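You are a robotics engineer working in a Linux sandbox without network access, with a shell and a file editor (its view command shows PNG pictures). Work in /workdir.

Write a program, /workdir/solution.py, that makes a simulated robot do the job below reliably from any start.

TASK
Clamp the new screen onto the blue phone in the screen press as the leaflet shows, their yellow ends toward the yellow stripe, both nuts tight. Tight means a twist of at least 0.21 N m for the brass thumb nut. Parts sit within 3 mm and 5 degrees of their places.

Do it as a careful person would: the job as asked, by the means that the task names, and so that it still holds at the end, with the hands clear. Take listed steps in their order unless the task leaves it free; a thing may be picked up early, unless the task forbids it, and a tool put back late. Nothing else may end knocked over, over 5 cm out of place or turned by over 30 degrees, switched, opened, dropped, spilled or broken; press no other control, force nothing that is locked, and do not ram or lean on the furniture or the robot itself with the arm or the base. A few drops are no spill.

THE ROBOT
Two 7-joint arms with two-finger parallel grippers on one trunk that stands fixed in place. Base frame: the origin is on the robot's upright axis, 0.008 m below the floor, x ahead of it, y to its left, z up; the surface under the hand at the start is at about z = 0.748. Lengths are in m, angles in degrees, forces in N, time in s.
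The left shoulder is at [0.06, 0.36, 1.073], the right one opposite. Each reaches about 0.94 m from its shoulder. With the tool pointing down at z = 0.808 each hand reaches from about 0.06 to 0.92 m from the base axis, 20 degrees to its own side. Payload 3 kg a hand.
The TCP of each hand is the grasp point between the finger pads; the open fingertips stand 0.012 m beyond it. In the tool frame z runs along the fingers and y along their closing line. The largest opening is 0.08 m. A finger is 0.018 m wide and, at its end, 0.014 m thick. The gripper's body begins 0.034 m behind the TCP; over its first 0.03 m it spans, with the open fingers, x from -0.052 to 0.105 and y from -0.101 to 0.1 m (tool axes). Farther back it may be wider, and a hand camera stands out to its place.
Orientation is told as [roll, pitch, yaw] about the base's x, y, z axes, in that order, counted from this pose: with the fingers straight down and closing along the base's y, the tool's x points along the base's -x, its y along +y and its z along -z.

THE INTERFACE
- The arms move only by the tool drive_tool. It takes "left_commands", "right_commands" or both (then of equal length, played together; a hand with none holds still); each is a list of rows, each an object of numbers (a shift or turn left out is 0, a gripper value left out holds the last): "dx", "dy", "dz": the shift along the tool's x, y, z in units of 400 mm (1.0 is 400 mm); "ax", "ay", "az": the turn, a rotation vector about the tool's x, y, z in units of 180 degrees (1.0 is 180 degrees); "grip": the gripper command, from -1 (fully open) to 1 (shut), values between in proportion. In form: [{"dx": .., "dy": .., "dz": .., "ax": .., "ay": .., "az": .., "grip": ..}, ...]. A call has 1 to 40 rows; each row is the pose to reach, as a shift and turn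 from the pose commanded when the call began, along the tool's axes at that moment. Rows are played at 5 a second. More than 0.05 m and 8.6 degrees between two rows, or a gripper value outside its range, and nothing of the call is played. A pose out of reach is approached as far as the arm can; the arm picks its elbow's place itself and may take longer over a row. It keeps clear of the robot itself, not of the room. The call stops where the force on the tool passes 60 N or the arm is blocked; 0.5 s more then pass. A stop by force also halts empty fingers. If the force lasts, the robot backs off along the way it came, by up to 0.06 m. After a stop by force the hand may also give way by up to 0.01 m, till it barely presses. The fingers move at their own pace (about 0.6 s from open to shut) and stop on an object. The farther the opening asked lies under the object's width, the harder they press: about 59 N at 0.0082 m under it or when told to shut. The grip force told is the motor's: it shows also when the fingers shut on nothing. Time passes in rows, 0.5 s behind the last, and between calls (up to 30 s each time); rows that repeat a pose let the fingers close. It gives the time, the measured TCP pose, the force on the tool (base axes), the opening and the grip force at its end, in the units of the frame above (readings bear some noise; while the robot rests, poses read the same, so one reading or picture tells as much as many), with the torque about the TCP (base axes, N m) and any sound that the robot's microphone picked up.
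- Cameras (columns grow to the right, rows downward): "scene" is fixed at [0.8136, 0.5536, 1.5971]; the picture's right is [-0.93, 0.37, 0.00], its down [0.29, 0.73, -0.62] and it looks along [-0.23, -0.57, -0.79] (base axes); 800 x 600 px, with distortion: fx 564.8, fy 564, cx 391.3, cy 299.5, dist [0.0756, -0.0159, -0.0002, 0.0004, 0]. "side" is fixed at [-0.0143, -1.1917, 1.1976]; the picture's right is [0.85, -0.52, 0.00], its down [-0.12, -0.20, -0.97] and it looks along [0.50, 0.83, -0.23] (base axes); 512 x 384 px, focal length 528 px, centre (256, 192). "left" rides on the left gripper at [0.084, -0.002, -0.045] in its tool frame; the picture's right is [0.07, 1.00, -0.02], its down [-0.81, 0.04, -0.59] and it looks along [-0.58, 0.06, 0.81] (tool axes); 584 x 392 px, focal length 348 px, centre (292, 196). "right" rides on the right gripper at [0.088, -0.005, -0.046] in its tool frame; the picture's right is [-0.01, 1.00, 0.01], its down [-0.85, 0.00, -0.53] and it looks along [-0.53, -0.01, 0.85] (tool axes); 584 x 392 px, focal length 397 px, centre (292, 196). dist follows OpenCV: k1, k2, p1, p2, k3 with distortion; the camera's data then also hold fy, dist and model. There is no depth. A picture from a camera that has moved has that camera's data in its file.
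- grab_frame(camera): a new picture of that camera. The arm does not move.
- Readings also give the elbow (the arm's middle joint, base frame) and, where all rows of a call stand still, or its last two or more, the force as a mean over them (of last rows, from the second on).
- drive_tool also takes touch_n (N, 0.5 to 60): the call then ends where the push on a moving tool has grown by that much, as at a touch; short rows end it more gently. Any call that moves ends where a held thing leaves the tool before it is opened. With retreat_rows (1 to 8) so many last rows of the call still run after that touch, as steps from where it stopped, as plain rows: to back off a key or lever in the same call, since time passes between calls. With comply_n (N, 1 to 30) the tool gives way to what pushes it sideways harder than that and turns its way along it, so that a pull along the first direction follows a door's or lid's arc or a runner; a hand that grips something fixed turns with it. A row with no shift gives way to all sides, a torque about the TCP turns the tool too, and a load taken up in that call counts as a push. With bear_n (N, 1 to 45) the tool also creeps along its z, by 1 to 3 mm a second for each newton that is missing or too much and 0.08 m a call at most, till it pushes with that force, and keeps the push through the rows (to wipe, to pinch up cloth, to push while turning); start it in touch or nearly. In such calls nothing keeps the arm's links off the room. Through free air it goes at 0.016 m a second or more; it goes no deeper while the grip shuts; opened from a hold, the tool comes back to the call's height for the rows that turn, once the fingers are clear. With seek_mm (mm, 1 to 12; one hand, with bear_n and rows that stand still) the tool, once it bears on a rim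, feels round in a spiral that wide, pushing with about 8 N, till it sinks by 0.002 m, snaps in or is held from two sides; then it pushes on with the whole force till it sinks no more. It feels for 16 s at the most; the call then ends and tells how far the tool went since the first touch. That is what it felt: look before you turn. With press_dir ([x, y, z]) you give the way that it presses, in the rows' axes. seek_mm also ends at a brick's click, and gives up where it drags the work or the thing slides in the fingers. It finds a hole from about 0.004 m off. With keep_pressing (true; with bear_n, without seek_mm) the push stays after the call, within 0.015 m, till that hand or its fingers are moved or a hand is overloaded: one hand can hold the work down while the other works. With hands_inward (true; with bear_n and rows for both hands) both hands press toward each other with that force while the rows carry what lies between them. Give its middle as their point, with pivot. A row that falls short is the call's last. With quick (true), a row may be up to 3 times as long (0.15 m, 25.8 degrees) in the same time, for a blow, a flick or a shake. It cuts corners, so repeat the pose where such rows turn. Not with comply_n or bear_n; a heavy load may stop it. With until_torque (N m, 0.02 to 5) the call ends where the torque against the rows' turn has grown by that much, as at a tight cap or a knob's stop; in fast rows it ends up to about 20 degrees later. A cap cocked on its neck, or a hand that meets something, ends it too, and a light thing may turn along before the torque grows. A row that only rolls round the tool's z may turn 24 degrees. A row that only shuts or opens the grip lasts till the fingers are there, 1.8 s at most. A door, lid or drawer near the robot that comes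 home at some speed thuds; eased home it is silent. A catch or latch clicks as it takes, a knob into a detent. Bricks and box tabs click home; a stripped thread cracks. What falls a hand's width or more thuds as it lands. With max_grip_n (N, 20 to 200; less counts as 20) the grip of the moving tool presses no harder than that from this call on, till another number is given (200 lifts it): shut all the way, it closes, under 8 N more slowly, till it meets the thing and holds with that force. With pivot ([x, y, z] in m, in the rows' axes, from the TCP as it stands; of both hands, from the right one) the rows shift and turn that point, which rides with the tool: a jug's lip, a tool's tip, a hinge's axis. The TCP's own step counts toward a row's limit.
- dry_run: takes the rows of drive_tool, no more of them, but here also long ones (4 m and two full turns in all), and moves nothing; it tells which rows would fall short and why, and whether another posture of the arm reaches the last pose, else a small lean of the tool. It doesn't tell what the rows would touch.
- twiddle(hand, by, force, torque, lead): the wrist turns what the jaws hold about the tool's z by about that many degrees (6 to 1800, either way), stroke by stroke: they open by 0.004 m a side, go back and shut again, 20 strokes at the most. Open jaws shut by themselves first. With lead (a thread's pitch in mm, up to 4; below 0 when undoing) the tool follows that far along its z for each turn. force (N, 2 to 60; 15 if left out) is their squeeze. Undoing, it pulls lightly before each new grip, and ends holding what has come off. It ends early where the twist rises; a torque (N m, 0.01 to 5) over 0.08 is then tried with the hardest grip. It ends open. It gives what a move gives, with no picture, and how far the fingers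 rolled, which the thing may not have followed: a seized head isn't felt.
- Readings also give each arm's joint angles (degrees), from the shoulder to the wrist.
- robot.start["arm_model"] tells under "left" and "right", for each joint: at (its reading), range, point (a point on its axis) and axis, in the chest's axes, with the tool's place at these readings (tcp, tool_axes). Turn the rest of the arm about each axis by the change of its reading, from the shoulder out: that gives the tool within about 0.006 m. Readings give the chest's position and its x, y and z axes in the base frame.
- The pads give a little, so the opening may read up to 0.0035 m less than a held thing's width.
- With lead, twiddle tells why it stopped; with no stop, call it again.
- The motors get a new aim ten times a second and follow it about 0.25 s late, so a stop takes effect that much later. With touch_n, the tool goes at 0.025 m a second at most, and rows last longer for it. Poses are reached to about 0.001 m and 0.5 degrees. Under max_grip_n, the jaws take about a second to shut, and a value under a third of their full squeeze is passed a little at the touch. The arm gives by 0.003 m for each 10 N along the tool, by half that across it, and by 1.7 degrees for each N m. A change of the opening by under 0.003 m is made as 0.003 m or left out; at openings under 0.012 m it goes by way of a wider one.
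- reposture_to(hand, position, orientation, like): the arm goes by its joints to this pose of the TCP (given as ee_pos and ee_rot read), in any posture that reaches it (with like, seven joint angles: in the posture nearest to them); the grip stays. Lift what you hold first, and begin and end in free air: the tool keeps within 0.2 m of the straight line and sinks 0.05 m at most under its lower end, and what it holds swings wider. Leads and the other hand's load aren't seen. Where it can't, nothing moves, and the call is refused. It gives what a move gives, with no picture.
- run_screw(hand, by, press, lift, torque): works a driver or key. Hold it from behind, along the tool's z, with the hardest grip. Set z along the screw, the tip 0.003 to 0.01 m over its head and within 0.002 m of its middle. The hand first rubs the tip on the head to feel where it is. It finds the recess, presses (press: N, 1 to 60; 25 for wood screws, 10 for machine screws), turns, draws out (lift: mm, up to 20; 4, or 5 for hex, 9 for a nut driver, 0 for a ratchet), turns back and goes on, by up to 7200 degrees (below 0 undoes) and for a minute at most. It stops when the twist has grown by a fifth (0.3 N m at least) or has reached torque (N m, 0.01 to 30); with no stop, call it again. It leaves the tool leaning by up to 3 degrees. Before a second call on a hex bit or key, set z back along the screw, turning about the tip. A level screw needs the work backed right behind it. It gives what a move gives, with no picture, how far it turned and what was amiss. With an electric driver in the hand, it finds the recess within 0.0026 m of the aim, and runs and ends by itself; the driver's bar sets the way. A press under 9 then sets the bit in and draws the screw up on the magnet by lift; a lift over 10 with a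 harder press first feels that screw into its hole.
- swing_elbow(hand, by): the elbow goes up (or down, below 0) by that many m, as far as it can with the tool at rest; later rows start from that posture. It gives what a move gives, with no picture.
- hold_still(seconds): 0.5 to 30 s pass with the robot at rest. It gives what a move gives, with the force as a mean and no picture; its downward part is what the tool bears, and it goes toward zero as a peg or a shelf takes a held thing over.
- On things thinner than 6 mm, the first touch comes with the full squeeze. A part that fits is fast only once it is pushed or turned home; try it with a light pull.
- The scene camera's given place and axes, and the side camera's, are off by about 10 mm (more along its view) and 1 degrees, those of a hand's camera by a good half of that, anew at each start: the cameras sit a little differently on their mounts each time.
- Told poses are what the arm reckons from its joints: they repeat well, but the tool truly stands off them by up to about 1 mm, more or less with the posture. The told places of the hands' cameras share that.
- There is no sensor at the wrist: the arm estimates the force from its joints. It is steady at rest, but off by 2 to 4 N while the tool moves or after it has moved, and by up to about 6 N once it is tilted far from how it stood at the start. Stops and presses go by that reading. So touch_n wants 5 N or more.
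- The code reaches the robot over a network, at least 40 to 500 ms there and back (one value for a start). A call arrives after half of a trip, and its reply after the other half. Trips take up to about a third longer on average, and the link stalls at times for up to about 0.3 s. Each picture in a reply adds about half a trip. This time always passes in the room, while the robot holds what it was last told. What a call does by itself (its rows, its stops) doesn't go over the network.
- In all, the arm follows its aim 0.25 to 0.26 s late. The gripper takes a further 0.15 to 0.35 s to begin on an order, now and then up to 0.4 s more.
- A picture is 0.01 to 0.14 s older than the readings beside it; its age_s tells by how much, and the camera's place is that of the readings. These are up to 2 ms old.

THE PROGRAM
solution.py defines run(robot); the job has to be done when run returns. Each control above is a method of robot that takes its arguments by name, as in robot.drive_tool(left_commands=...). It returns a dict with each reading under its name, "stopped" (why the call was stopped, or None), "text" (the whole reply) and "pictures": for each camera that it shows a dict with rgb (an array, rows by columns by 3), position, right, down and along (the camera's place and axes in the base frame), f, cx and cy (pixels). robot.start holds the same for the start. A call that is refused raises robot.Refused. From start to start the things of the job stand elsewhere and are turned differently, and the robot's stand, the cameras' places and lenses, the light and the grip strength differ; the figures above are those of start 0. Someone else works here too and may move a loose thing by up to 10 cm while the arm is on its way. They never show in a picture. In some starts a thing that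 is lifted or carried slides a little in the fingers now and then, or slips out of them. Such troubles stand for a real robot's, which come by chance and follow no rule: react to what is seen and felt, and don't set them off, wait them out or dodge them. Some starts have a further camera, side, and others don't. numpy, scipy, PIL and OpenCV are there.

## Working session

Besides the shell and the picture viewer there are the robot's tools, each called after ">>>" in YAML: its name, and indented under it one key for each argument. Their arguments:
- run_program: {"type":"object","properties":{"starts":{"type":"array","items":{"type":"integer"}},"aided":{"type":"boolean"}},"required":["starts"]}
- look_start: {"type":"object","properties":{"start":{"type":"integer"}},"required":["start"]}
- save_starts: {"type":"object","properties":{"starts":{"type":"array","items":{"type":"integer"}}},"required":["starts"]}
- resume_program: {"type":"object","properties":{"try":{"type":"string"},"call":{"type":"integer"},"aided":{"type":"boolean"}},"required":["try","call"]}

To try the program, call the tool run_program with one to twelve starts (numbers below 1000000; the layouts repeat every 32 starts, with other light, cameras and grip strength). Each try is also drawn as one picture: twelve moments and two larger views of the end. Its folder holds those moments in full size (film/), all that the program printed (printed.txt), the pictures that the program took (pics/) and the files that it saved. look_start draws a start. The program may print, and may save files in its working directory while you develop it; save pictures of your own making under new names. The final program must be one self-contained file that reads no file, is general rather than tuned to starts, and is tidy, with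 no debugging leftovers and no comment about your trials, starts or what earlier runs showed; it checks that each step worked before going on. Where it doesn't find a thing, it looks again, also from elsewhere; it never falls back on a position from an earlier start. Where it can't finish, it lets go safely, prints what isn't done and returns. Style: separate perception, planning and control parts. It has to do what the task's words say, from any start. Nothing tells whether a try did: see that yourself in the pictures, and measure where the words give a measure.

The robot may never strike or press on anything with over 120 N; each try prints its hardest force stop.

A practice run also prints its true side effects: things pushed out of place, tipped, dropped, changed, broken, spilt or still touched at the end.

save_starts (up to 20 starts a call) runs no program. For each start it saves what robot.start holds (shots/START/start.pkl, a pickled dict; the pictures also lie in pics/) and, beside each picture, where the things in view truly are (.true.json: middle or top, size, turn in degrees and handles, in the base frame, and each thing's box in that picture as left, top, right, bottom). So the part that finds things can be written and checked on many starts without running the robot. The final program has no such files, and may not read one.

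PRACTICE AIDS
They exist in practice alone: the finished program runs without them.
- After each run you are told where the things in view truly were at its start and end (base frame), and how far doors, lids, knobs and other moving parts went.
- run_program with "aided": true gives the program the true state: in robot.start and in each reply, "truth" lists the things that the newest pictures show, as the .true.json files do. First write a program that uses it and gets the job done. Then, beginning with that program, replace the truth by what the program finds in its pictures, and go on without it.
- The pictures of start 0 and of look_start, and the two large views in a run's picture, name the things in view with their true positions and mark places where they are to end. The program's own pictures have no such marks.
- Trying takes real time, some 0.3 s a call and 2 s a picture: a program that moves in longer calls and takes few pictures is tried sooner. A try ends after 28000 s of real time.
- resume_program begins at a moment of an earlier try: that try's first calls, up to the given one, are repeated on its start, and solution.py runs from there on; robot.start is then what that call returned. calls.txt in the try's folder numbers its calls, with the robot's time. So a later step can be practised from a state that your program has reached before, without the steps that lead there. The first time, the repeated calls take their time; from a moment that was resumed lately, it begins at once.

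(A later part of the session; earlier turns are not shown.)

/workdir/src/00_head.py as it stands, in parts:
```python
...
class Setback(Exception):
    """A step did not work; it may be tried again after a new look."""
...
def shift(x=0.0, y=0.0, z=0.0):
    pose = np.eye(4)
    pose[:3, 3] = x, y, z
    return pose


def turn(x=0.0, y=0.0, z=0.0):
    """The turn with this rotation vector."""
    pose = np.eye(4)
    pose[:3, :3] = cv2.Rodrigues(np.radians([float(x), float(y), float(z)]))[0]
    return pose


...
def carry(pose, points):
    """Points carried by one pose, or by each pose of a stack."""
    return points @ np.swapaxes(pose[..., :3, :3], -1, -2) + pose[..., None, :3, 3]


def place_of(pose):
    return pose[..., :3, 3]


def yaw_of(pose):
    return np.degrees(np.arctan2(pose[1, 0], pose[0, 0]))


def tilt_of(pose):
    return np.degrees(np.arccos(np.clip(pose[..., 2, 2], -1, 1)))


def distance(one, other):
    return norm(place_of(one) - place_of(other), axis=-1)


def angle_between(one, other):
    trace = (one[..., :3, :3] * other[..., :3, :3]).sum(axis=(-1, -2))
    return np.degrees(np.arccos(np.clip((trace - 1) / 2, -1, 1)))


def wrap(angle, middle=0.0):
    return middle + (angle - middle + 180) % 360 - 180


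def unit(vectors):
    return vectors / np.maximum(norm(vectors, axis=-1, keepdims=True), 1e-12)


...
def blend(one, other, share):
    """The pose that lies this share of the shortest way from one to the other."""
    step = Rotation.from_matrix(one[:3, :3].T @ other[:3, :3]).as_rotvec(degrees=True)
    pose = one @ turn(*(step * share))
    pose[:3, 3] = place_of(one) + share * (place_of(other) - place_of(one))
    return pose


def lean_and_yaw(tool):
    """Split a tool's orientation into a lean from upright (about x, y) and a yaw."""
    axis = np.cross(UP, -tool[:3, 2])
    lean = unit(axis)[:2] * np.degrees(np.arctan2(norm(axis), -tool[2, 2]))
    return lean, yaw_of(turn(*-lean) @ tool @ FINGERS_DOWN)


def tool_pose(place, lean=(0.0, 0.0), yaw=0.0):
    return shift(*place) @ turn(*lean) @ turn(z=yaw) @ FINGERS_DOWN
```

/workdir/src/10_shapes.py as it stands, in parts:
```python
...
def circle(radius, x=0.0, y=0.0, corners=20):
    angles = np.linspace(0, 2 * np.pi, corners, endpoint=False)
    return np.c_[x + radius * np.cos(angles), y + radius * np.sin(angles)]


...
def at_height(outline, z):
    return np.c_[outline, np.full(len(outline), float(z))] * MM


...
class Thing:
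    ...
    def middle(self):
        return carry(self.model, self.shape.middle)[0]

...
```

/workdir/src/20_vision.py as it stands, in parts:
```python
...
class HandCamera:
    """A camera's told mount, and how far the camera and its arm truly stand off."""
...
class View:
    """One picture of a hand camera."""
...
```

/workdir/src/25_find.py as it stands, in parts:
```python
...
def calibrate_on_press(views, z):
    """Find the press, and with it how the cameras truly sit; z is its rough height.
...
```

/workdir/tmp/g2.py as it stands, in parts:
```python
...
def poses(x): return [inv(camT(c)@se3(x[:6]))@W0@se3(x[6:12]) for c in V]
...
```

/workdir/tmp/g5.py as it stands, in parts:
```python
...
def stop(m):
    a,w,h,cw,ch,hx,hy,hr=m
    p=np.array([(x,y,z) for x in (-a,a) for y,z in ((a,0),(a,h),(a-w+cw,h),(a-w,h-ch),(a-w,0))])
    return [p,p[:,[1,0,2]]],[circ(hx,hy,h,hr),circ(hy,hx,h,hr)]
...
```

```bash
cd /workdir; cat > src/30_space.py <<'E'
# =============================================================================
# Planning: reach, room and routes
# =============================================================================

UPPER_ARM, FOREARM, WRIST_OFFSET, HAND_LENGTH = 0.3266, 0.3928, 0.088, 0.207
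FOREARM_KINK = np.radians(12.13)    # between the forearm's axis and the elbow-wrist line


@dataclass
class Posture:
    """How an arm stands, elbow up, at each of several tool poses."""
    slack: np.ndarray       # how much farther the wrist could reach
    bend: np.ndarray        # the angle between forearm and tool
    roll: np.ndarray        # the last joint's angle
    spare_roll: np.ndarray  # the roll that swinging the elbow out would add
    wrist: np.ndarray
    forearm: np.ndarray


class Reach:
    """What one arm can reach, and how comfortably."""

    def __init__(self, side, start):
        joints = start["arm_model"][side]
        self.side = side
        self.shoulder = np.add(start["chest position"], joints["point"][0])
        self.roll_middle = np.mean(joints["range"][6])
        self.roll_span = np.ptp(joints["range"][6]) / 2
        self.roll_sense = 1 if side == "left" else -1

    def posture(self, tools):
        fingers = tools[..., :3, 2]
        flange = place_of(tools) - HAND_LENGTH * fingers
        forearm = flange - self.shoulder
        for _ in range(5):
            outward = unit(forearm - fingers * dot(forearm, fingers)[..., None])
            wrist = flange - WRIST_OFFSET * outward
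            span = norm(wrist - self.shoulder, axis=-1)
            line = unit(wrist - self.shoulder)
            cosine = (span ** 2 + FOREARM ** 2 - UPPER_ARM ** 2) / (2 * span * FOREARM)
            dip = np.arccos(np.clip(cosine, -1, 1)) + FOREARM_KINK
            above = unit(UP - line * line[..., 2:])
            forearm = line * np.cos(dip)[..., None] - above * np.sin(dip)[..., None]
        bend = np.degrees(np.arctan2(dot(forearm, outward), dot(forearm, fingers)))
        spin = np.arctan2(-dot(outward, tools[..., :3, 1]), -dot(outward, tools[..., :3, 0]))
        roll = wrap(self.roll_sense * np.degrees(spin), self.roll_middle)
        return Posture(UPPER_ARM + FOREARM - span, bend, roll, 0.7 * np.degrees(dip),
                       wrist, forearm)

    def strain(self, tools):
        """A cost that grows toward the arm's limits and is infinite beyond them."""
        posture = self.posture(tools)
        roll_left = self.roll_span - abs(posture.roll - self.roll_middle)
        within = ((posture.slack > 4 * MM) & (posture.slack < 0.51) & (posture.bend > 14)
                  & (roll_left + posture.spare_roll > 14))
        cost = (np.clip(1 - posture.slack / 0.02, 0, 1) + np.clip(1 - posture.bend / 35, 0, 1) * 4
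                + np.clip(1 - roll_left / 12, 0, 4) * 2)
        return np.where(within, cost, np.inf)


def lattice(xs, ys, zs):
    return np.array(list(itertools.product(xs, ys, zs)), float) * MM


def finger_points(shut, opened):
    """Points on the fingers, over their travel between two openings."""
    travel = (opened - shut) / 2 / MM
    across = np.linspace(-9, 9, 5)
    finger = np.vstack([lattice(across, np.linspace(0, travel + 14, 6), (12, 6, 0)),
                        lattice(across * 1.15, (8, travel + 18), (-4,)),
                        lattice(across * 1.15, (10, travel + 22), (-11,)),
                        lattice(across * 1.15, (13, 20, travel + 26), (-18, -26))])
    finger[:, 1] += shut / 2
    return np.vstack([finger, finger * (1, -1, 1)])


def hand_points(mount):
    """Points on the gripper's body, its camera and the wrist's last link."""
    wide = np.linspace(-103, 103, 19)
    camera = carry(mount, lattice((-13, 0, 13), (-13, 0, 13), (0, -13, -26)))
    stalk = np.linspace((0.03, 0, -0.085), camera.mean(axis=0) + 6 * MM * UP, 5)
    return np.vstack([lattice((-19, -6, 6, 19), wide, (-34,)),
                      lattice((-22, 22), wide, (-48, -64)),
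                      lattice((-26, 0, 26), wide[::3], (-100,)),
                      lattice((-52, -38), (-18, -6, 6, 18), (-43, -56, -69, -82)),
                      lattice((-44, 0, 44), (-90, -44, 0, 44), (-105, -150)),
                      camera, stalk])


def forearm_points(tools, posture):
    """Points under the wrist and the forearm."""
    ball = np.vstack([at_height(circle(55, corners=8), -10), at_height(circle(33, corners=5), -45),
                      [(0, 0, -0.055)]])
    sideways = 0.07 * unit(np.cross(posture.forearm, tools[..., :3, 2]))
    centres = np.stack([posture.wrist - back * posture.forearm + side * sideways
                        for back in (-0.03, 0.05, 0.13) for side in (-1, 0, 1)], axis=-2)
    return (centres[..., None, :] + ball).reshape(*tools.shape[:-2], -1, 3)


def part_points(part):
    """Points all over a part, in its own frame and at its true size."""
    solids = part.shape.solids
    spokes = [np.linspace(solid, np.roll(solid, 1, axis=0), 12).reshape(-1, 3) for solid in solids]
    return np.unique(np.round(np.vstack(spokes) * part.scale / 0.004) * 0.004, axis=0)


def footprints(thing):
    """Yield (outline, top, extra margin) for the columns of space that a thing fills."""
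    corners = carry(thing.model, thing.shape.corners)
    if thing.shape is LEAFLET:
        foot, top = corners[::2], corners[1::2]
        for share in np.linspace(0, 1, 30):
            line = foot + share * (top - foot)
            yield np.vstack([line, top])[:, :2], line[0, 2] + 0.01, 4 * MM
    elif thing.shape in (BOTTLE_CAP, POT_LID):
        yield circle(TALL_RADIUS, *thing.middle[:2]), corners[:, 2].min(), 2 * MM
        yield corners[:, :2], corners[:, 2].max(), 2 * MM
    else:
        for solid in thing.shape.solids:
            corners = carry(thing.model, solid)
            yield corners[:, :2], corners[:, 2].max(), 0.0


class Room:
    """Height maps of the bench, with every thing widened by one of three margins."""

    CORNER, CELLS = np.array([0.0, -0.95]), (1350, 1900)
    SNUG, SAFE, WIDE = 1.5 * MM, 6 * MM, 16 * MM

    def __init__(self, things, bench_z):
        columns = sorted((c for thing in things for c in footprints(thing)), key=lambda c: c[1])
        self.maps = {}
        for margin in (self.SNUG, self.SAFE, self.WIDE):
            heights = self.maps[margin] = np.full(self.CELLS, bench_z, np.float32)
            for outline, top, extra in columns:
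                cells = np.round((outline - self.CORNER) / MM).astype(np.int32)
                hull = cv2.convexHull(cells[:, ::-1].copy())
                cv2.fillConvexPoly(heights, hull, float(top))
                cv2.polylines(heights, [hull], True, float(top), int(2 * (margin + extra) / MM))

    def headroom(self, points, margin):
        """How far the lowest of each set of points stays above what lies under it."""
        cells = np.clip(((points[..., :2] - self.CORNER) / MM + 0.5).astype(int),
                        0, np.subtract(self.CELLS, 1))
        return (points[..., 2] - self.maps[margin][cells[..., 0], cells[..., 1]]).min(axis=-1)


def sweep(start, end, yaw_change=None):
    """Tool poses along a line, with lean and yaw changing evenly, a row's step apart."""
    (lean, yaw), (end_lean, end_yaw) = lean_and_yaw(start), lean_and_yaw(end)
    yaw_change = wrap(end_yaw - yaw, yaw_change or 0.0)
    count = int(max(distance(start, end) / 0.035,
                    np.hypot(norm(end_lean - lean), yaw_change) / 7.2)) + 1
    return [tool_pose(place_of(start) + share * (place_of(end) - place_of(start)),
                      lean + share * (end_lean - lean), yaw + share * yaw_change)
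            for share in np.arange(1, count + 1) / count]


def spin_between(reach, roll, goal):
    """The yaw change that takes the last joint to its angle at the goal, not through its stop."""
    return reach.roll_sense * float(reach.posture(goal).roll - roll)


def is_roomy(room, reach, tools, body):
    """Whether hand, load and forearm are well clear of everything at these poses."""
    posture = reach.posture(tools)
    return ((room.headroom(carry(tools, body), room.WIDE) > 10 * MM)
            & (room.headroom(forearm_points(tools, posture), room.SAFE) > 5 * MM))


def plan_route(room, reach, start, roll, goal, body):
    """The lowest clear way: up, across and down, drawn in toward the shoulder if need be."""
    spin = spin_between(reach, roll, goal)
    lowest = min(start[2, 3], goal[2, 3])
    fallback = None
    for drawn_in, rise in itertools.product((0, 0.06, 0.14), (0, 0.03, 0.06, 0.1, 0.14, 0.19)):
        first, last = (shift(z=max(lowest + rise - pose[2, 3], 0)) @ pose for pose in (start, goal))
        across = np.array([first] + sweep(first, last, spin))
        inward = unit((reach.shoulder - place_of(across)) * (1, 1, 0))
        bow = np.sin(np.linspace(0, np.pi, len(across)))[:, None]
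        across[:, :3, 3] += drawn_in * bow * inward
        halves = np.array([blend(a, b, 0.5) for a, b in zip(across, across[1:])])
        posture = reach.posture(across)
        if is_roomy(room, reach, np.vstack([across[1:-1], halves]), body).all():
            if posture.slack.min() > 0 and posture.bend.min() > 8:
                return [*across, goal]
            fallback = fallback or [*across, goal]
    if fallback is None:
        raise Setback(f"the {reach.side} hand has no clear way")
    return fallback


def plan_viewpoint(room, reach, mount, target, range_, yaws):
    """The easiest tool pose, at one of these yaws, whose camera looks down on the target."""
    leans = [lean for lean in itertools.product(range(-40, 41, 10), repeat=2) if norm(lean) < 43]
    tools = np.array([tool_pose((0, 0, 0), lean, yaw) for lean in leans for yaw in yaws])
    sight = mount @ turn(x=5)
    tools[:, :3, 3] = target - carry(tools @ sight, range_ * UP)[:, 0]
    slant = 180 - tilt_of(tools @ sight)
    cost = reach.strain(tools) + (slant / 30) ** 2 + ((180 - tilt_of(tools)) / 40) ** 2
    body = np.vstack([hand_points(mount), finger_points(0.08, 0.08)])
    cost[~is_roomy(room, reach, tools, body) | (slant > 55)] = np.inf
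    return tools[cost.argmin()] if np.isfinite(cost.min()) else None


E
cat > src/40_control.py <<'E'
# =============================================================================
# Control
# =============================================================================

FULL_OPENING = 0.08


def told_tool_pose(readings, side):
    pose = shift(*readings[f"{side}_ee_pos"])
    pose[:3, :3] = Rotation.from_euler("xyz", readings[f"{side}_ee_rot"], degrees=True).as_matrix()
    return pose @ FINGERS_DOWN


def in_steps(start, poses):
    """The same way, filled in so that no step is longer than a row may be."""
    steps = []
    for end in poses:
        size = max(distance(start, end) / 0.04, angle_between(start, end) / 8.2)
        if size > 1e-3:
            count = int(size) + 1
            steps += [blend(start, end, (i + 1) / count) for i in range(count)]
        start = end
    return steps


class Arm:
    """One arm with its gripper and camera, driven in poses of the base frame."""

    ROWS_PER_CALL = 21

    def __init__(self, robot, side):
        self.robot, self.side = robot, side
        self.readings = robot.start
        self.reach = Reach(side, robot.start)
        self.told_aim = told_tool_pose(robot.start, side)
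        self.camera = HandCamera(robot.start["pictures"][side], self.told_aim)

    def reading(self, name):
        return np.asarray(self.readings[f"{self.side}_{name}"], float)

    @property
    def pose(self):
        return self.camera.arm_error @ told_tool_pose(self.readings, self.side)

    @property
    def aim(self):
        """The pose last commanded, from which the rows of the next call count."""
        return self.camera.arm_error @ self.told_aim

    @aim.setter
    def aim(self, pose):
        self.told_aim = inv(self.camera.arm_error) @ pose

    @property
    def opening(self):
        return float(self.reading("opening"))

    @property
    def roll(self):
        return self.reading("joint angles")[6]

    def look(self):
        picture = self.robot.grab_frame(camera=self.side)["pictures"][self.side]
        return View(picture, self.camera, self.opening)

    def send(self, rows, **options):
        self.readings = self.robot.drive_tool(**{f"{self.side}_commands": rows}, **options)
        return self.readings["stopped"]

    def row(self, pose):
        step = inv(self.aim) @ pose
        values = np.r_[place_of(step) / 0.4, Rotation.from_matrix(step[:3, :3]).as_rotvec() / np.pi]
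        return dict(zip(("dx", "dy", "dz", "ax", "ay", "az"), values.tolist()))

    def follow(self, poses, in_contact=False, **options):
        """Drive through these poses; returns why the arm stopped early, or None.

        The commanded pose can't be read. It is kept here, and drawn toward the
        measured pose whenever nothing pushes the tool off it.
        """
        steps = in_steps(self.aim, poses)
        for first in range(0, len(steps), self.ROWS_PER_CALL):
            leg = steps[first:first + self.ROWS_PER_CALL]
            stopped = self.send([self.row(pose) for pose in leg], **options)
            if stopped or distance(self.pose, leg[-1]) > 6 * MM \
                    or angle_between(self.pose, leg[-1]) > 3:
                self.aim = self.pose
                return stopped or "the arm fell short"
            self.aim = blend(leg[-1], self.pose, 0.0 if in_contact else 0.35)
        return None

    def open(self, opening=FULL_OPENING):
        self.send([{"grip": 1 - 2 * min(opening, FULL_OPENING) / FULL_OPENING}])

    def shut(self, force):
        for _ in range(3):
            self.send([{"grip": 1.0}], max_grip_n=force)
            if self.reading("grip_force") > 0.5 * force:
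                return


E
cat > tmp/survey.py <<'E'
import pickle
def run(robot):
    log=[]
    arms={s:Arm(robot,s) for s in SIDES}
    def look(a,tag):
        r=robot.grab_frame(camera=a.side); log.append(dict(side=a.side,tag=tag,pic=r['pictures'][a.side],truth=r.get('truth'),q=a.reading('joint angles'),tool=told_tool_pose(a.readings,a.side)))
        return View(r['pictures'][a.side],a.camera,a.opening)
    views=[View(robot.start['pictures'][s],arms[s].camera,.08) for s in SIDES]
    def go(a,g):
        st=a.follow(sweep(a.aim,g,spin_between(a.reach,a.roll,g)))
        if st: print(a.side,st)
    def sp(a,x,y,z,pitch,yaw): k=a.reach.roll_sense; return tool_pose((x,y*k,z),(0,0),yaw*k)@turn(y=pitch)
    park=(.42,.47,1.08,22,0)
    for a in arms.values(): go(a,sp(a,*park)); views.append(look(a,'survey'))
    for a in arms.values():
        for p in ((.42,.14,1.08,22,0),(.64,.16,1.06,10,0),(.66,.40,1.06,10,0)):
            go(a,sp(a,*p)); views.append(look(a,'survey'))
        go(a,sp(a,*park))
    press=calibrate_on_press(views,.756); print(press.pose[:3,3],yaw_of(press.pose),press.scale,press.support)
    room=Room([press,Thing(LEAFLET,press.pose@shift(.04,-.075,-.016),1.2)],press.pose[2,3]+.125)
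    room=Room([Thing(LEAFLET,press.pose@shift(.04,-.075,-.016),1.2)],press.pose[2,3]+.12)
    for m in room.maps.values(): np.maximum(m,press.pose[2,3]+.12,out=m)
    for a in arms.values():
        k=-a.reach.roll_sense; body=np.vstack([hand_points(a.camera.mount),finger_points(.08,.08)])
        for yaw in (-50,30,105,180):
            g=plan_viewpoint(room,a.reach,a.camera.mount,carry(press.model,np.array([.03,0,0]))[0],.26,[yaw*k])
            if g is None: print('none',a.side,yaw); continue
            st=a.follow(plan_route(room,a.reach,a.aim,a.roll,g,body)); po=a.reach.posture(g)
            print(a.side,yaw,st,a.reading('joint angles'),round(float(po.bend)),round(float(po.roll)),round(float(po.slack),3)); views.append(look(a,'press'))
        a.follow(plan_route(room,a.reach,a.aim,a.roll,sp(a,*park),body))
    press=calibrate_on_press(views,press.pose[2,3]); print(press.pose[:3,3],yaw_of(press.pose),press.scale,press.support)
    st=dict(robot.start); st['pictures']={s:st['pictures'][s] for s in SIDES}
    pickle.dump((st,log),open('views.pkl','wb'))
E
cat src/[0-4]*.py tmp/survey.py > solution.py
```

```text
(no output)
```

>>> run_program:
  starts: [0,22]
  aided: true

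```text
start 0: the program ran to its end; ended at 52 s after 28 calls; force stops 0; side effects: none; picture: runs/008_start0/film.png
truly, at the start (base frame, m): corner stop middle [0.901, 0.264, 0.756], turned 121.0 degrees; corner stop middle [0.517, 0.153, 0.756], turned -127.0 degrees; corner stop middle [0.473, 0.185, 0.756], turned -94.0 degrees; corner stop middle [0.56, 0.235, 0.756], turned -176.0 degrees; screenless blue phone middle [0.731, -0.312, 0.769], turned 93.0 degrees; new white screen middle [0.833, -0.32, 0.767], turned 96.0 degrees; red press pad middle [0.462, -0.269, 0.753], turned 134.0 degrees; black pressure bar middle [0.546, -0.056, 0.753], turned -25.0 degrees; brass thumb nut middle [0.74, 0.307, 0.755], turned 94.0 degrees; brass thumb nut middle [0.765, 0.186, 0.755], turned 20.0 degrees; ribbed parts rest middle [0.786, -0.32, 0.757], turned -88.0 degrees; cleaning alcohol bottle middle [0.748, 0.478, 0.819], turned -53.0 degrees
truly, at the end (base frame, m): corner stop middle [0.901, 0.264, 0.756], turned 121.0 degrees; corner stop middle [0.517, 0.153, 0.756], turned -127.0 degrees; corner stop middle [0.473, 0.185, 0.756], turned -94.0 degrees; corner stop middle [0.56, 0.235, 0.756], turned -176.0 degrees; screenless blue phone middle [0.731, -0.312, 0.769], turned 93.0 degrees; new white screen middle [0.833, -0.32, 0.767], turned 96.0 degrees; red press pad middle [0.462, -0.269, 0.753], turned 134.0 degrees; black pressure bar middle [0.546, -0.056, 0.753], turned -25.0 degrees; brass thumb nut middle [0.74, 0.307, 0.755], turned 94.0 degrees; brass thumb nut middle [0.765, 0.186, 0.755], turned 20.0 degrees; cleaning alcohol bottle middle [0.748, 0.478, 0.819], turned -53.0 degrees
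[0.80375893 0.00120273 0.77008789] 102.39706151328657 0.9013460781537885 0.7375201288244766
left -50 None [ 9.6 39.7  6.5 83.1 19.8 63.7 54.9] 65 53 0.085
none left 30
none left 105
none left 180
none right -50
right 30 None [31.5 63.3 13.6 44.6 -2.6 52.8  6.6] 54 2 0.008
right 105 None [ 29.3  60.7  15.9  49.3 -23.   36.2 -57.8] 35 -65 0.014
none right 180
[0.80163088 0.0079113  0.76587069] 102.43413235573446 0.9096921447011697 0.8004836759371221

start 22: the program ran to its end; ended at 66 s after 30 calls; force stops 0; side effects: none; picture: runs/008_start22/film.png
truly, at the start (base frame, m): corner stop middle [0.806, 0.114, 0.755], turned 95.0 degrees; corner stop middle [0.734, 0.019, 0.755], turned 22.0 degrees; corner stop middle [0.723, 0.205, 0.755], turned 48.0 degrees; corner stop middle [0.67, 0.121, 0.755], turned 114.0 degrees; screenless blue phone middle [0.795, -0.313, 0.769], turned 60.0 degrees; new white screen middle [0.903, -0.349, 0.767], turned 77.0 degrees; red press pad middle [0.476, -0.039, 0.753], turned -116.0 degrees; black pressure bar middle [0.609, 0.257, 0.753], turned 73.0 degrees; brass thumb nut middle [0.745, -0.193, 0.755], turned 150.0 degrees; brass thumb nut middle [0.633, -0.092, 0.755], turned -77.0 degrees
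truly, at the end (base frame, m): corner stop middle [0.806, 0.114, 0.755], turned 95.0 degrees; corner stop middle [0.734, 0.019, 0.755], turned 22.0 degrees; corner stop middle [0.723, 0.205, 0.755], turned 48.0 degrees; corner stop middle [0.67, 0.121, 0.755], turned 114.0 degrees; screenless blue phone middle [0.795, -0.313, 0.769], turned 60.0 degrees; new white screen middle [0.903, -0.349, 0.767], turned 77.0 degrees; red press pad middle [0.476, -0.039, 0.753], turned -116.0 degrees; black pressure bar middle [0.609, 0.257, 0.753], turned 73.0 degrees; brass thumb nut middle [0.745, -0.193, 0.755], turned 150.0 degrees; brass thumb nut middle [0.633, -0.092, 0.755], turned -77.0 degrees
[ 0.83931388 -0.07524053  0.76173551] 99.41470458553698 0.9241571512523936 0.6662337662337663
left -50 None [18.  51.4  2.  62.  11.6 73.2 65.5] 73 65 0.034
none left 30
none left 105
left 180 None [   7.5   65.4   25.2   45.5  -28.8   64.1 -152. ] 61 -160 0.011
none right -50
right 30 None [ 28.4  59.5   8.   50.6 -11.6  48.4   7.3] 48 4 0.016
right 105 None [ 22.5  62.8  20.3  47.1 -23.2  36.7 -64.1] 35 -74 0.012
none right 180
[ 0.83759365 -0.0751405   0.7564003 ] 99.65088381932141 0.9278718942732134 0.7617295308187673
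```

```bash
cd /workdir && ls src tmp data runs && wc -l src/* && cat src/00_head.py src/10_shapes.py
```

```text
data:
fit21.pkl
v21.pkl

runs:
003_start0
004_start21
005_start21
006_start21
007_start21
008_start0
008_start22

src:
00_head.py
10_shapes.py
20_vision.py
25_find.py
30_space.py
40_control.py

tmp:
base.py
g1.py
g2.py
g3.py
g4.py
g5.py
geo.py
lib.py
m.py
mont.py
mont0.png
mont1.png
mont2.png
ortho.py
p1.py
survey.py
t.py
v.png
v2.png
  120 src/00_head.py
  136 src/10_shapes.py
  242 src/20_vision.py
  113 src/25_find.py
  205 src/30_space.py
  101 src/40_control.py
  917 total
"""Clamp the new screen onto the phone in the screen press.

The leaflet's order: four corner stops onto their pins, then phone, screen and
pad between the stops, the bar over the studs, and two thumb nuts, done up.

The file has six parts: geometry, the shapes of the things, perception,
planning, control, and the job itself. A pose is a 4 x 4 matrix in the base
frame; lengths are in metres and angles in degrees unless marked otherwise.
"""
import itertools
from dataclasses import dataclass, field

import cv2
import numpy as np
from numpy.linalg import inv, norm
from scipy.ndimage import gaussian_filter1d
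from scipy.optimize import least_squares
from scipy.spatial.transform import Rotation

MM = 0.001
SIDES = ("left", "right")


class Setback(Exception):
    """A step did not work; it may be tried again after a new look."""


class Unfinished(Exception):
    """The job can't be taken any further."""


# =============================================================================
# Geometry
# =============================================================================

UP = np.array([0.0, 0.0, 1.0])
FINGERS_DOWN = np.diag([-1.0, 1.0, -1.0, 1.0])


def shift(x=0.0, y=0.0, z=0.0):
    pose = np.eye(4)
    pose[:3, 3] = x, y, z
    return pose


def turn(x=0.0, y=0.0, z=0.0):
    """The turn with this rotation vector."""
    pose = np.eye(4)
    pose[:3, :3] = cv2.Rodrigues(np.radians([float(x), float(y), float(z)]))[0]
    return pose


def scaling(factor):
    return np.diag([factor, factor, factor, 1.0])


def motion(six):
    """A shift in millimetres and a turn in degrees, as one pose."""
    pose = turn(*six[3:6])
    pose[:3, 3] = np.multiply(six[:3], MM)
    return pose


def carry(pose, points):
    """Points carried by one pose, or by each pose of a stack."""
    return points @ np.swapaxes(pose[..., :3, :3], -1, -2) + pose[..., None, :3, 3]


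def place_of(pose):
    return pose[..., :3, 3]


def yaw_of(pose):
    return np.degrees(np.arctan2(pose[1, 0], pose[0, 0]))


def tilt_of(pose):
    return np.degrees(np.arccos(np.clip(pose[..., 2, 2], -1, 1)))


def distance(one, other):
    return norm(place_of(one) - place_of(other), axis=-1)


def angle_between(one, other):
    trace = (one[..., :3, :3] * other[..., :3, :3]).sum(axis=(-1, -2))
    return np.degrees(np.arccos(np.clip((trace - 1) / 2, -1, 1)))


def wrap(angle, middle=0.0):
    return middle + (angle - middle + 180) % 360 - 180


def unit(vectors):
    return vectors / np.maximum(norm(vectors, axis=-1, keepdims=True), 1e-12)


def dot(one, other):
    return (one * other).sum(axis=-1)


def blend(one, other, share):
    """The pose that lies this share of the shortest way from one to the other."""
    step = Rotation.from_matrix(one[:3, :3].T @ other[:3, :3]).as_rotvec(degrees=True)
    pose = one @ turn(*(step * share))
    pose[:3, 3] = place_of(one) + share * (place_of(other) - place_of(one))
    return pose


def lean_and_yaw(tool):
    """Split a tool's orientation into a lean from upright (about x, y) and a yaw."""
    axis = np.cross(UP, -tool[:3, 2])
    lean = unit(axis)[:2] * np.degrees(np.arctan2(norm(axis), -tool[2, 2]))
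    return lean, yaw_of(turn(*-lean) @ tool @ FINGERS_DOWN)


def tool_pose(place, lean=(0.0, 0.0), yaw=0.0):
    return shift(*place) @ turn(*lean) @ turn(z=yaw) @ FINGERS_DOWN


# =============================================================================
# Shapes of the things, in millimetres at nominal size
#
# The kit's true size is measured on the press. A part's frame lies in the
# middle of its underside; yellow ends point along +x.
# =============================================================================

def rectangle(x0, x1, y0, y1):
    return np.array([(x0, y0), (x1, y0), (x1, y1), (x0, y1)], float)


def circle(radius, x=0.0, y=0.0, corners=20):
    angles = np.linspace(0, 2 * np.pi, corners, endpoint=False)
    return np.c_[x + radius * np.cos(angles), y + radius * np.sin(angles)]


def rounded(half_length, half_width, radius):
    return np.vstack([circle(radius, i * (half_length - radius), j * (half_width - radius), 12)
                      for i in (-1, 1) for j in (-1, 1)])


def at_height(outline, z):
    return np.c_[outline, np.full(len(outline), float(z))] * MM


def prism(outline, bottom, top):
    return np.vstack([at_height(outline, bottom), at_height(outline, top)])


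class Mark:
    """A figure on a top face, as points along its anticlockwise outline.

    The figure stands out from its ground in the named colour channel.
    """

    def __init__(self, outline, z, channel, spacing=3.0, corner_gap=0.0):
        corners = at_height(outline, z)
        points, tangents = [], []
        for start, end in zip(corners, np.roll(corners, -1, axis=0)):
            tangent = unit(end - start)
            length = norm(end - start) / MM - 2 * corner_gap
            count = max(1, round(length / spacing))
            steps = corner_gap + (np.arange(count) + 0.5) * length / count
            points += [start + tangent * step * MM for step in steps]
            tangents += [tangent] * count
        self.points, self.tangents, self.channel = np.array(points), np.array(tangents), channel


@dataclass(eq=False)
class Shape:
    name: str
    solids: list                                # convex pieces, as their corners
    channel: str = None                         # the one that shows the silhouette
    marks: list = field(default_factory=list)
    twins: tuple = (0,)                         # turns about z that change nothing

    def __post_init__(self):
        self.corners = np.vstack(self.solids)
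        self.size = np.ptp(self.corners, axis=0)
        self.middle = (self.corners.min(axis=0) + self.corners.max(axis=0)) / 2


PLATE_HEIGHT, PIN_TOP, BOSS_TOP, STUD_TOP, STUD_X = 16.0, 9.5, 21.2, 43.3, 99.5
REST_HEIGHT = 18.3
STOP_SEAT_X, STOP_SEAT_Y = 61.46, 28.3
PIN_PLACES = [(i * x, j * y) for x, y in ((70.96, 19.68), (52.85, 37.8))
              for i in (-1, 1) for j in (-1, 1)]
ARROW_X, STRIPE_X = 47.6, 115.5

PRESS = Shape(
    "screen press",
    [prism(rectangle(-124.5, 124.5, -64, 64), -PLATE_HEIGHT, 0),
     prism(rectangle(-143, 143, -12, 12), -PLATE_HEIGHT, -8)]
    + [prism(circle(2.5, x, y), 0, PIN_TOP) for x, y in PIN_PLACES]
    + [prism(circle(radius, x), 0, top) for x in (-STUD_X, STUD_X)
       for radius, top in ((11, BOSS_TOP), (4, STUD_TOP))],
    marks=[Mark(rectangle(110.55, 120.5, -57.5, 57.5), 0, "yellow", corner_gap=1),
           Mark([(42.65, -10.3), (57.55, 0), (42.65, 10.3)], 0, "yellow", 1.5, 2),
           Mark(rectangle(-62.1, 62.1, -28.9, 28.9), 0, "line", corner_gap=9)])

STOP_ARM = np.array([(x, y, z) for x in (-15.7, 15.7) for y, z in
                     ((15.7, 0), (15.7, 16), (3.7, 16), (1.3, 12), (1.3, 0))]) * MM
STOP = Shape(
    "corner stop", [STOP_ARM, STOP_ARM[:, [1, 0, 2]]], "red",
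    [Mark(circle(3, -8.6, 9.5, 10), 16, "hole"), Mark(circle(3, 9.5, -8.6, 10), 16, "hole")])

PHONE = Shape(
    "phone", [prism(rounded(62, 29, 8), 0, 8)], None,
    [Mark(rectangle(47.1, 56.4, -21.8, 21.8), 8.2, "yellow", corner_gap=1),
     Mark(rectangle(-56.9, 56.9, -23.55, 23.55), 8.2, "light", 4, 6),
     Mark(rectangle(-38.5, 24.1, -20.5, 6.6), 8.2, "dark", 4, 2)])

SCREEN = Shape(
    "screen", [prism(rounded(62, 29, 8), 0, 3)], "white",
    [Mark(rectangle(54.5, 60.3, -16.2, 16.2), 3.2, "yellow", 2, 1),
     Mark(rectangle(-44.6, 44.6, -24.2, 24.2), 3.2, "dark", 3, 2)])

PAD = Shape("press pad", [prism(rounded(61, 28, 8), 0, 10)], "red", twins=(0, 180))

BAR = Shape(
    "pressure bar", [prism(rectangle(-116.3, 116.3, -24, 24), 0, 10)], "dark",
    [Mark(circle(5, x, 0, 10), 10, "hole") for x in (-STUD_X, STUD_X)], twins=(0, 180))

NUT = Shape(
    "thumb nut", [prism(circle(13.9, corners=24), 0, 15)], "brass",
    [Mark(circle(4.2, corners=16), 15, "hole")], twins=tuple(range(0, 360, 15)))

BOTTLE_CAP = Shape("bottle", [prism(circle(23), 122, 142)], "blue")
POT_LID = Shape("cotton bud pot", [prism(circle(37, corners=28), 85, 95)], "brass")
TALL_RADIUS = 37 * MM

LEAFLET = Shape(
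    "leaflet",
    [np.array([(x, y, z) for x in (-210, 210) for y, z in ((0, 1), (-170, 265))]) * MM], "paper")


@dataclass(eq=False)
class Thing:
    shape: Shape
    pose: np.ndarray
    scale: float = 1.0
    support: float = 1.0        # the share of its edges that the pictures confirm

    @property
    def model(self):
        """The map from the shape's coordinates to the base frame."""
        return self.pose @ scaling(self.scale)

    @property
    def middle(self):
        return carry(self.model, self.shape.middle)[0]

    def at(self, pose):
        return Thing(self.shape, pose, self.scale)
```

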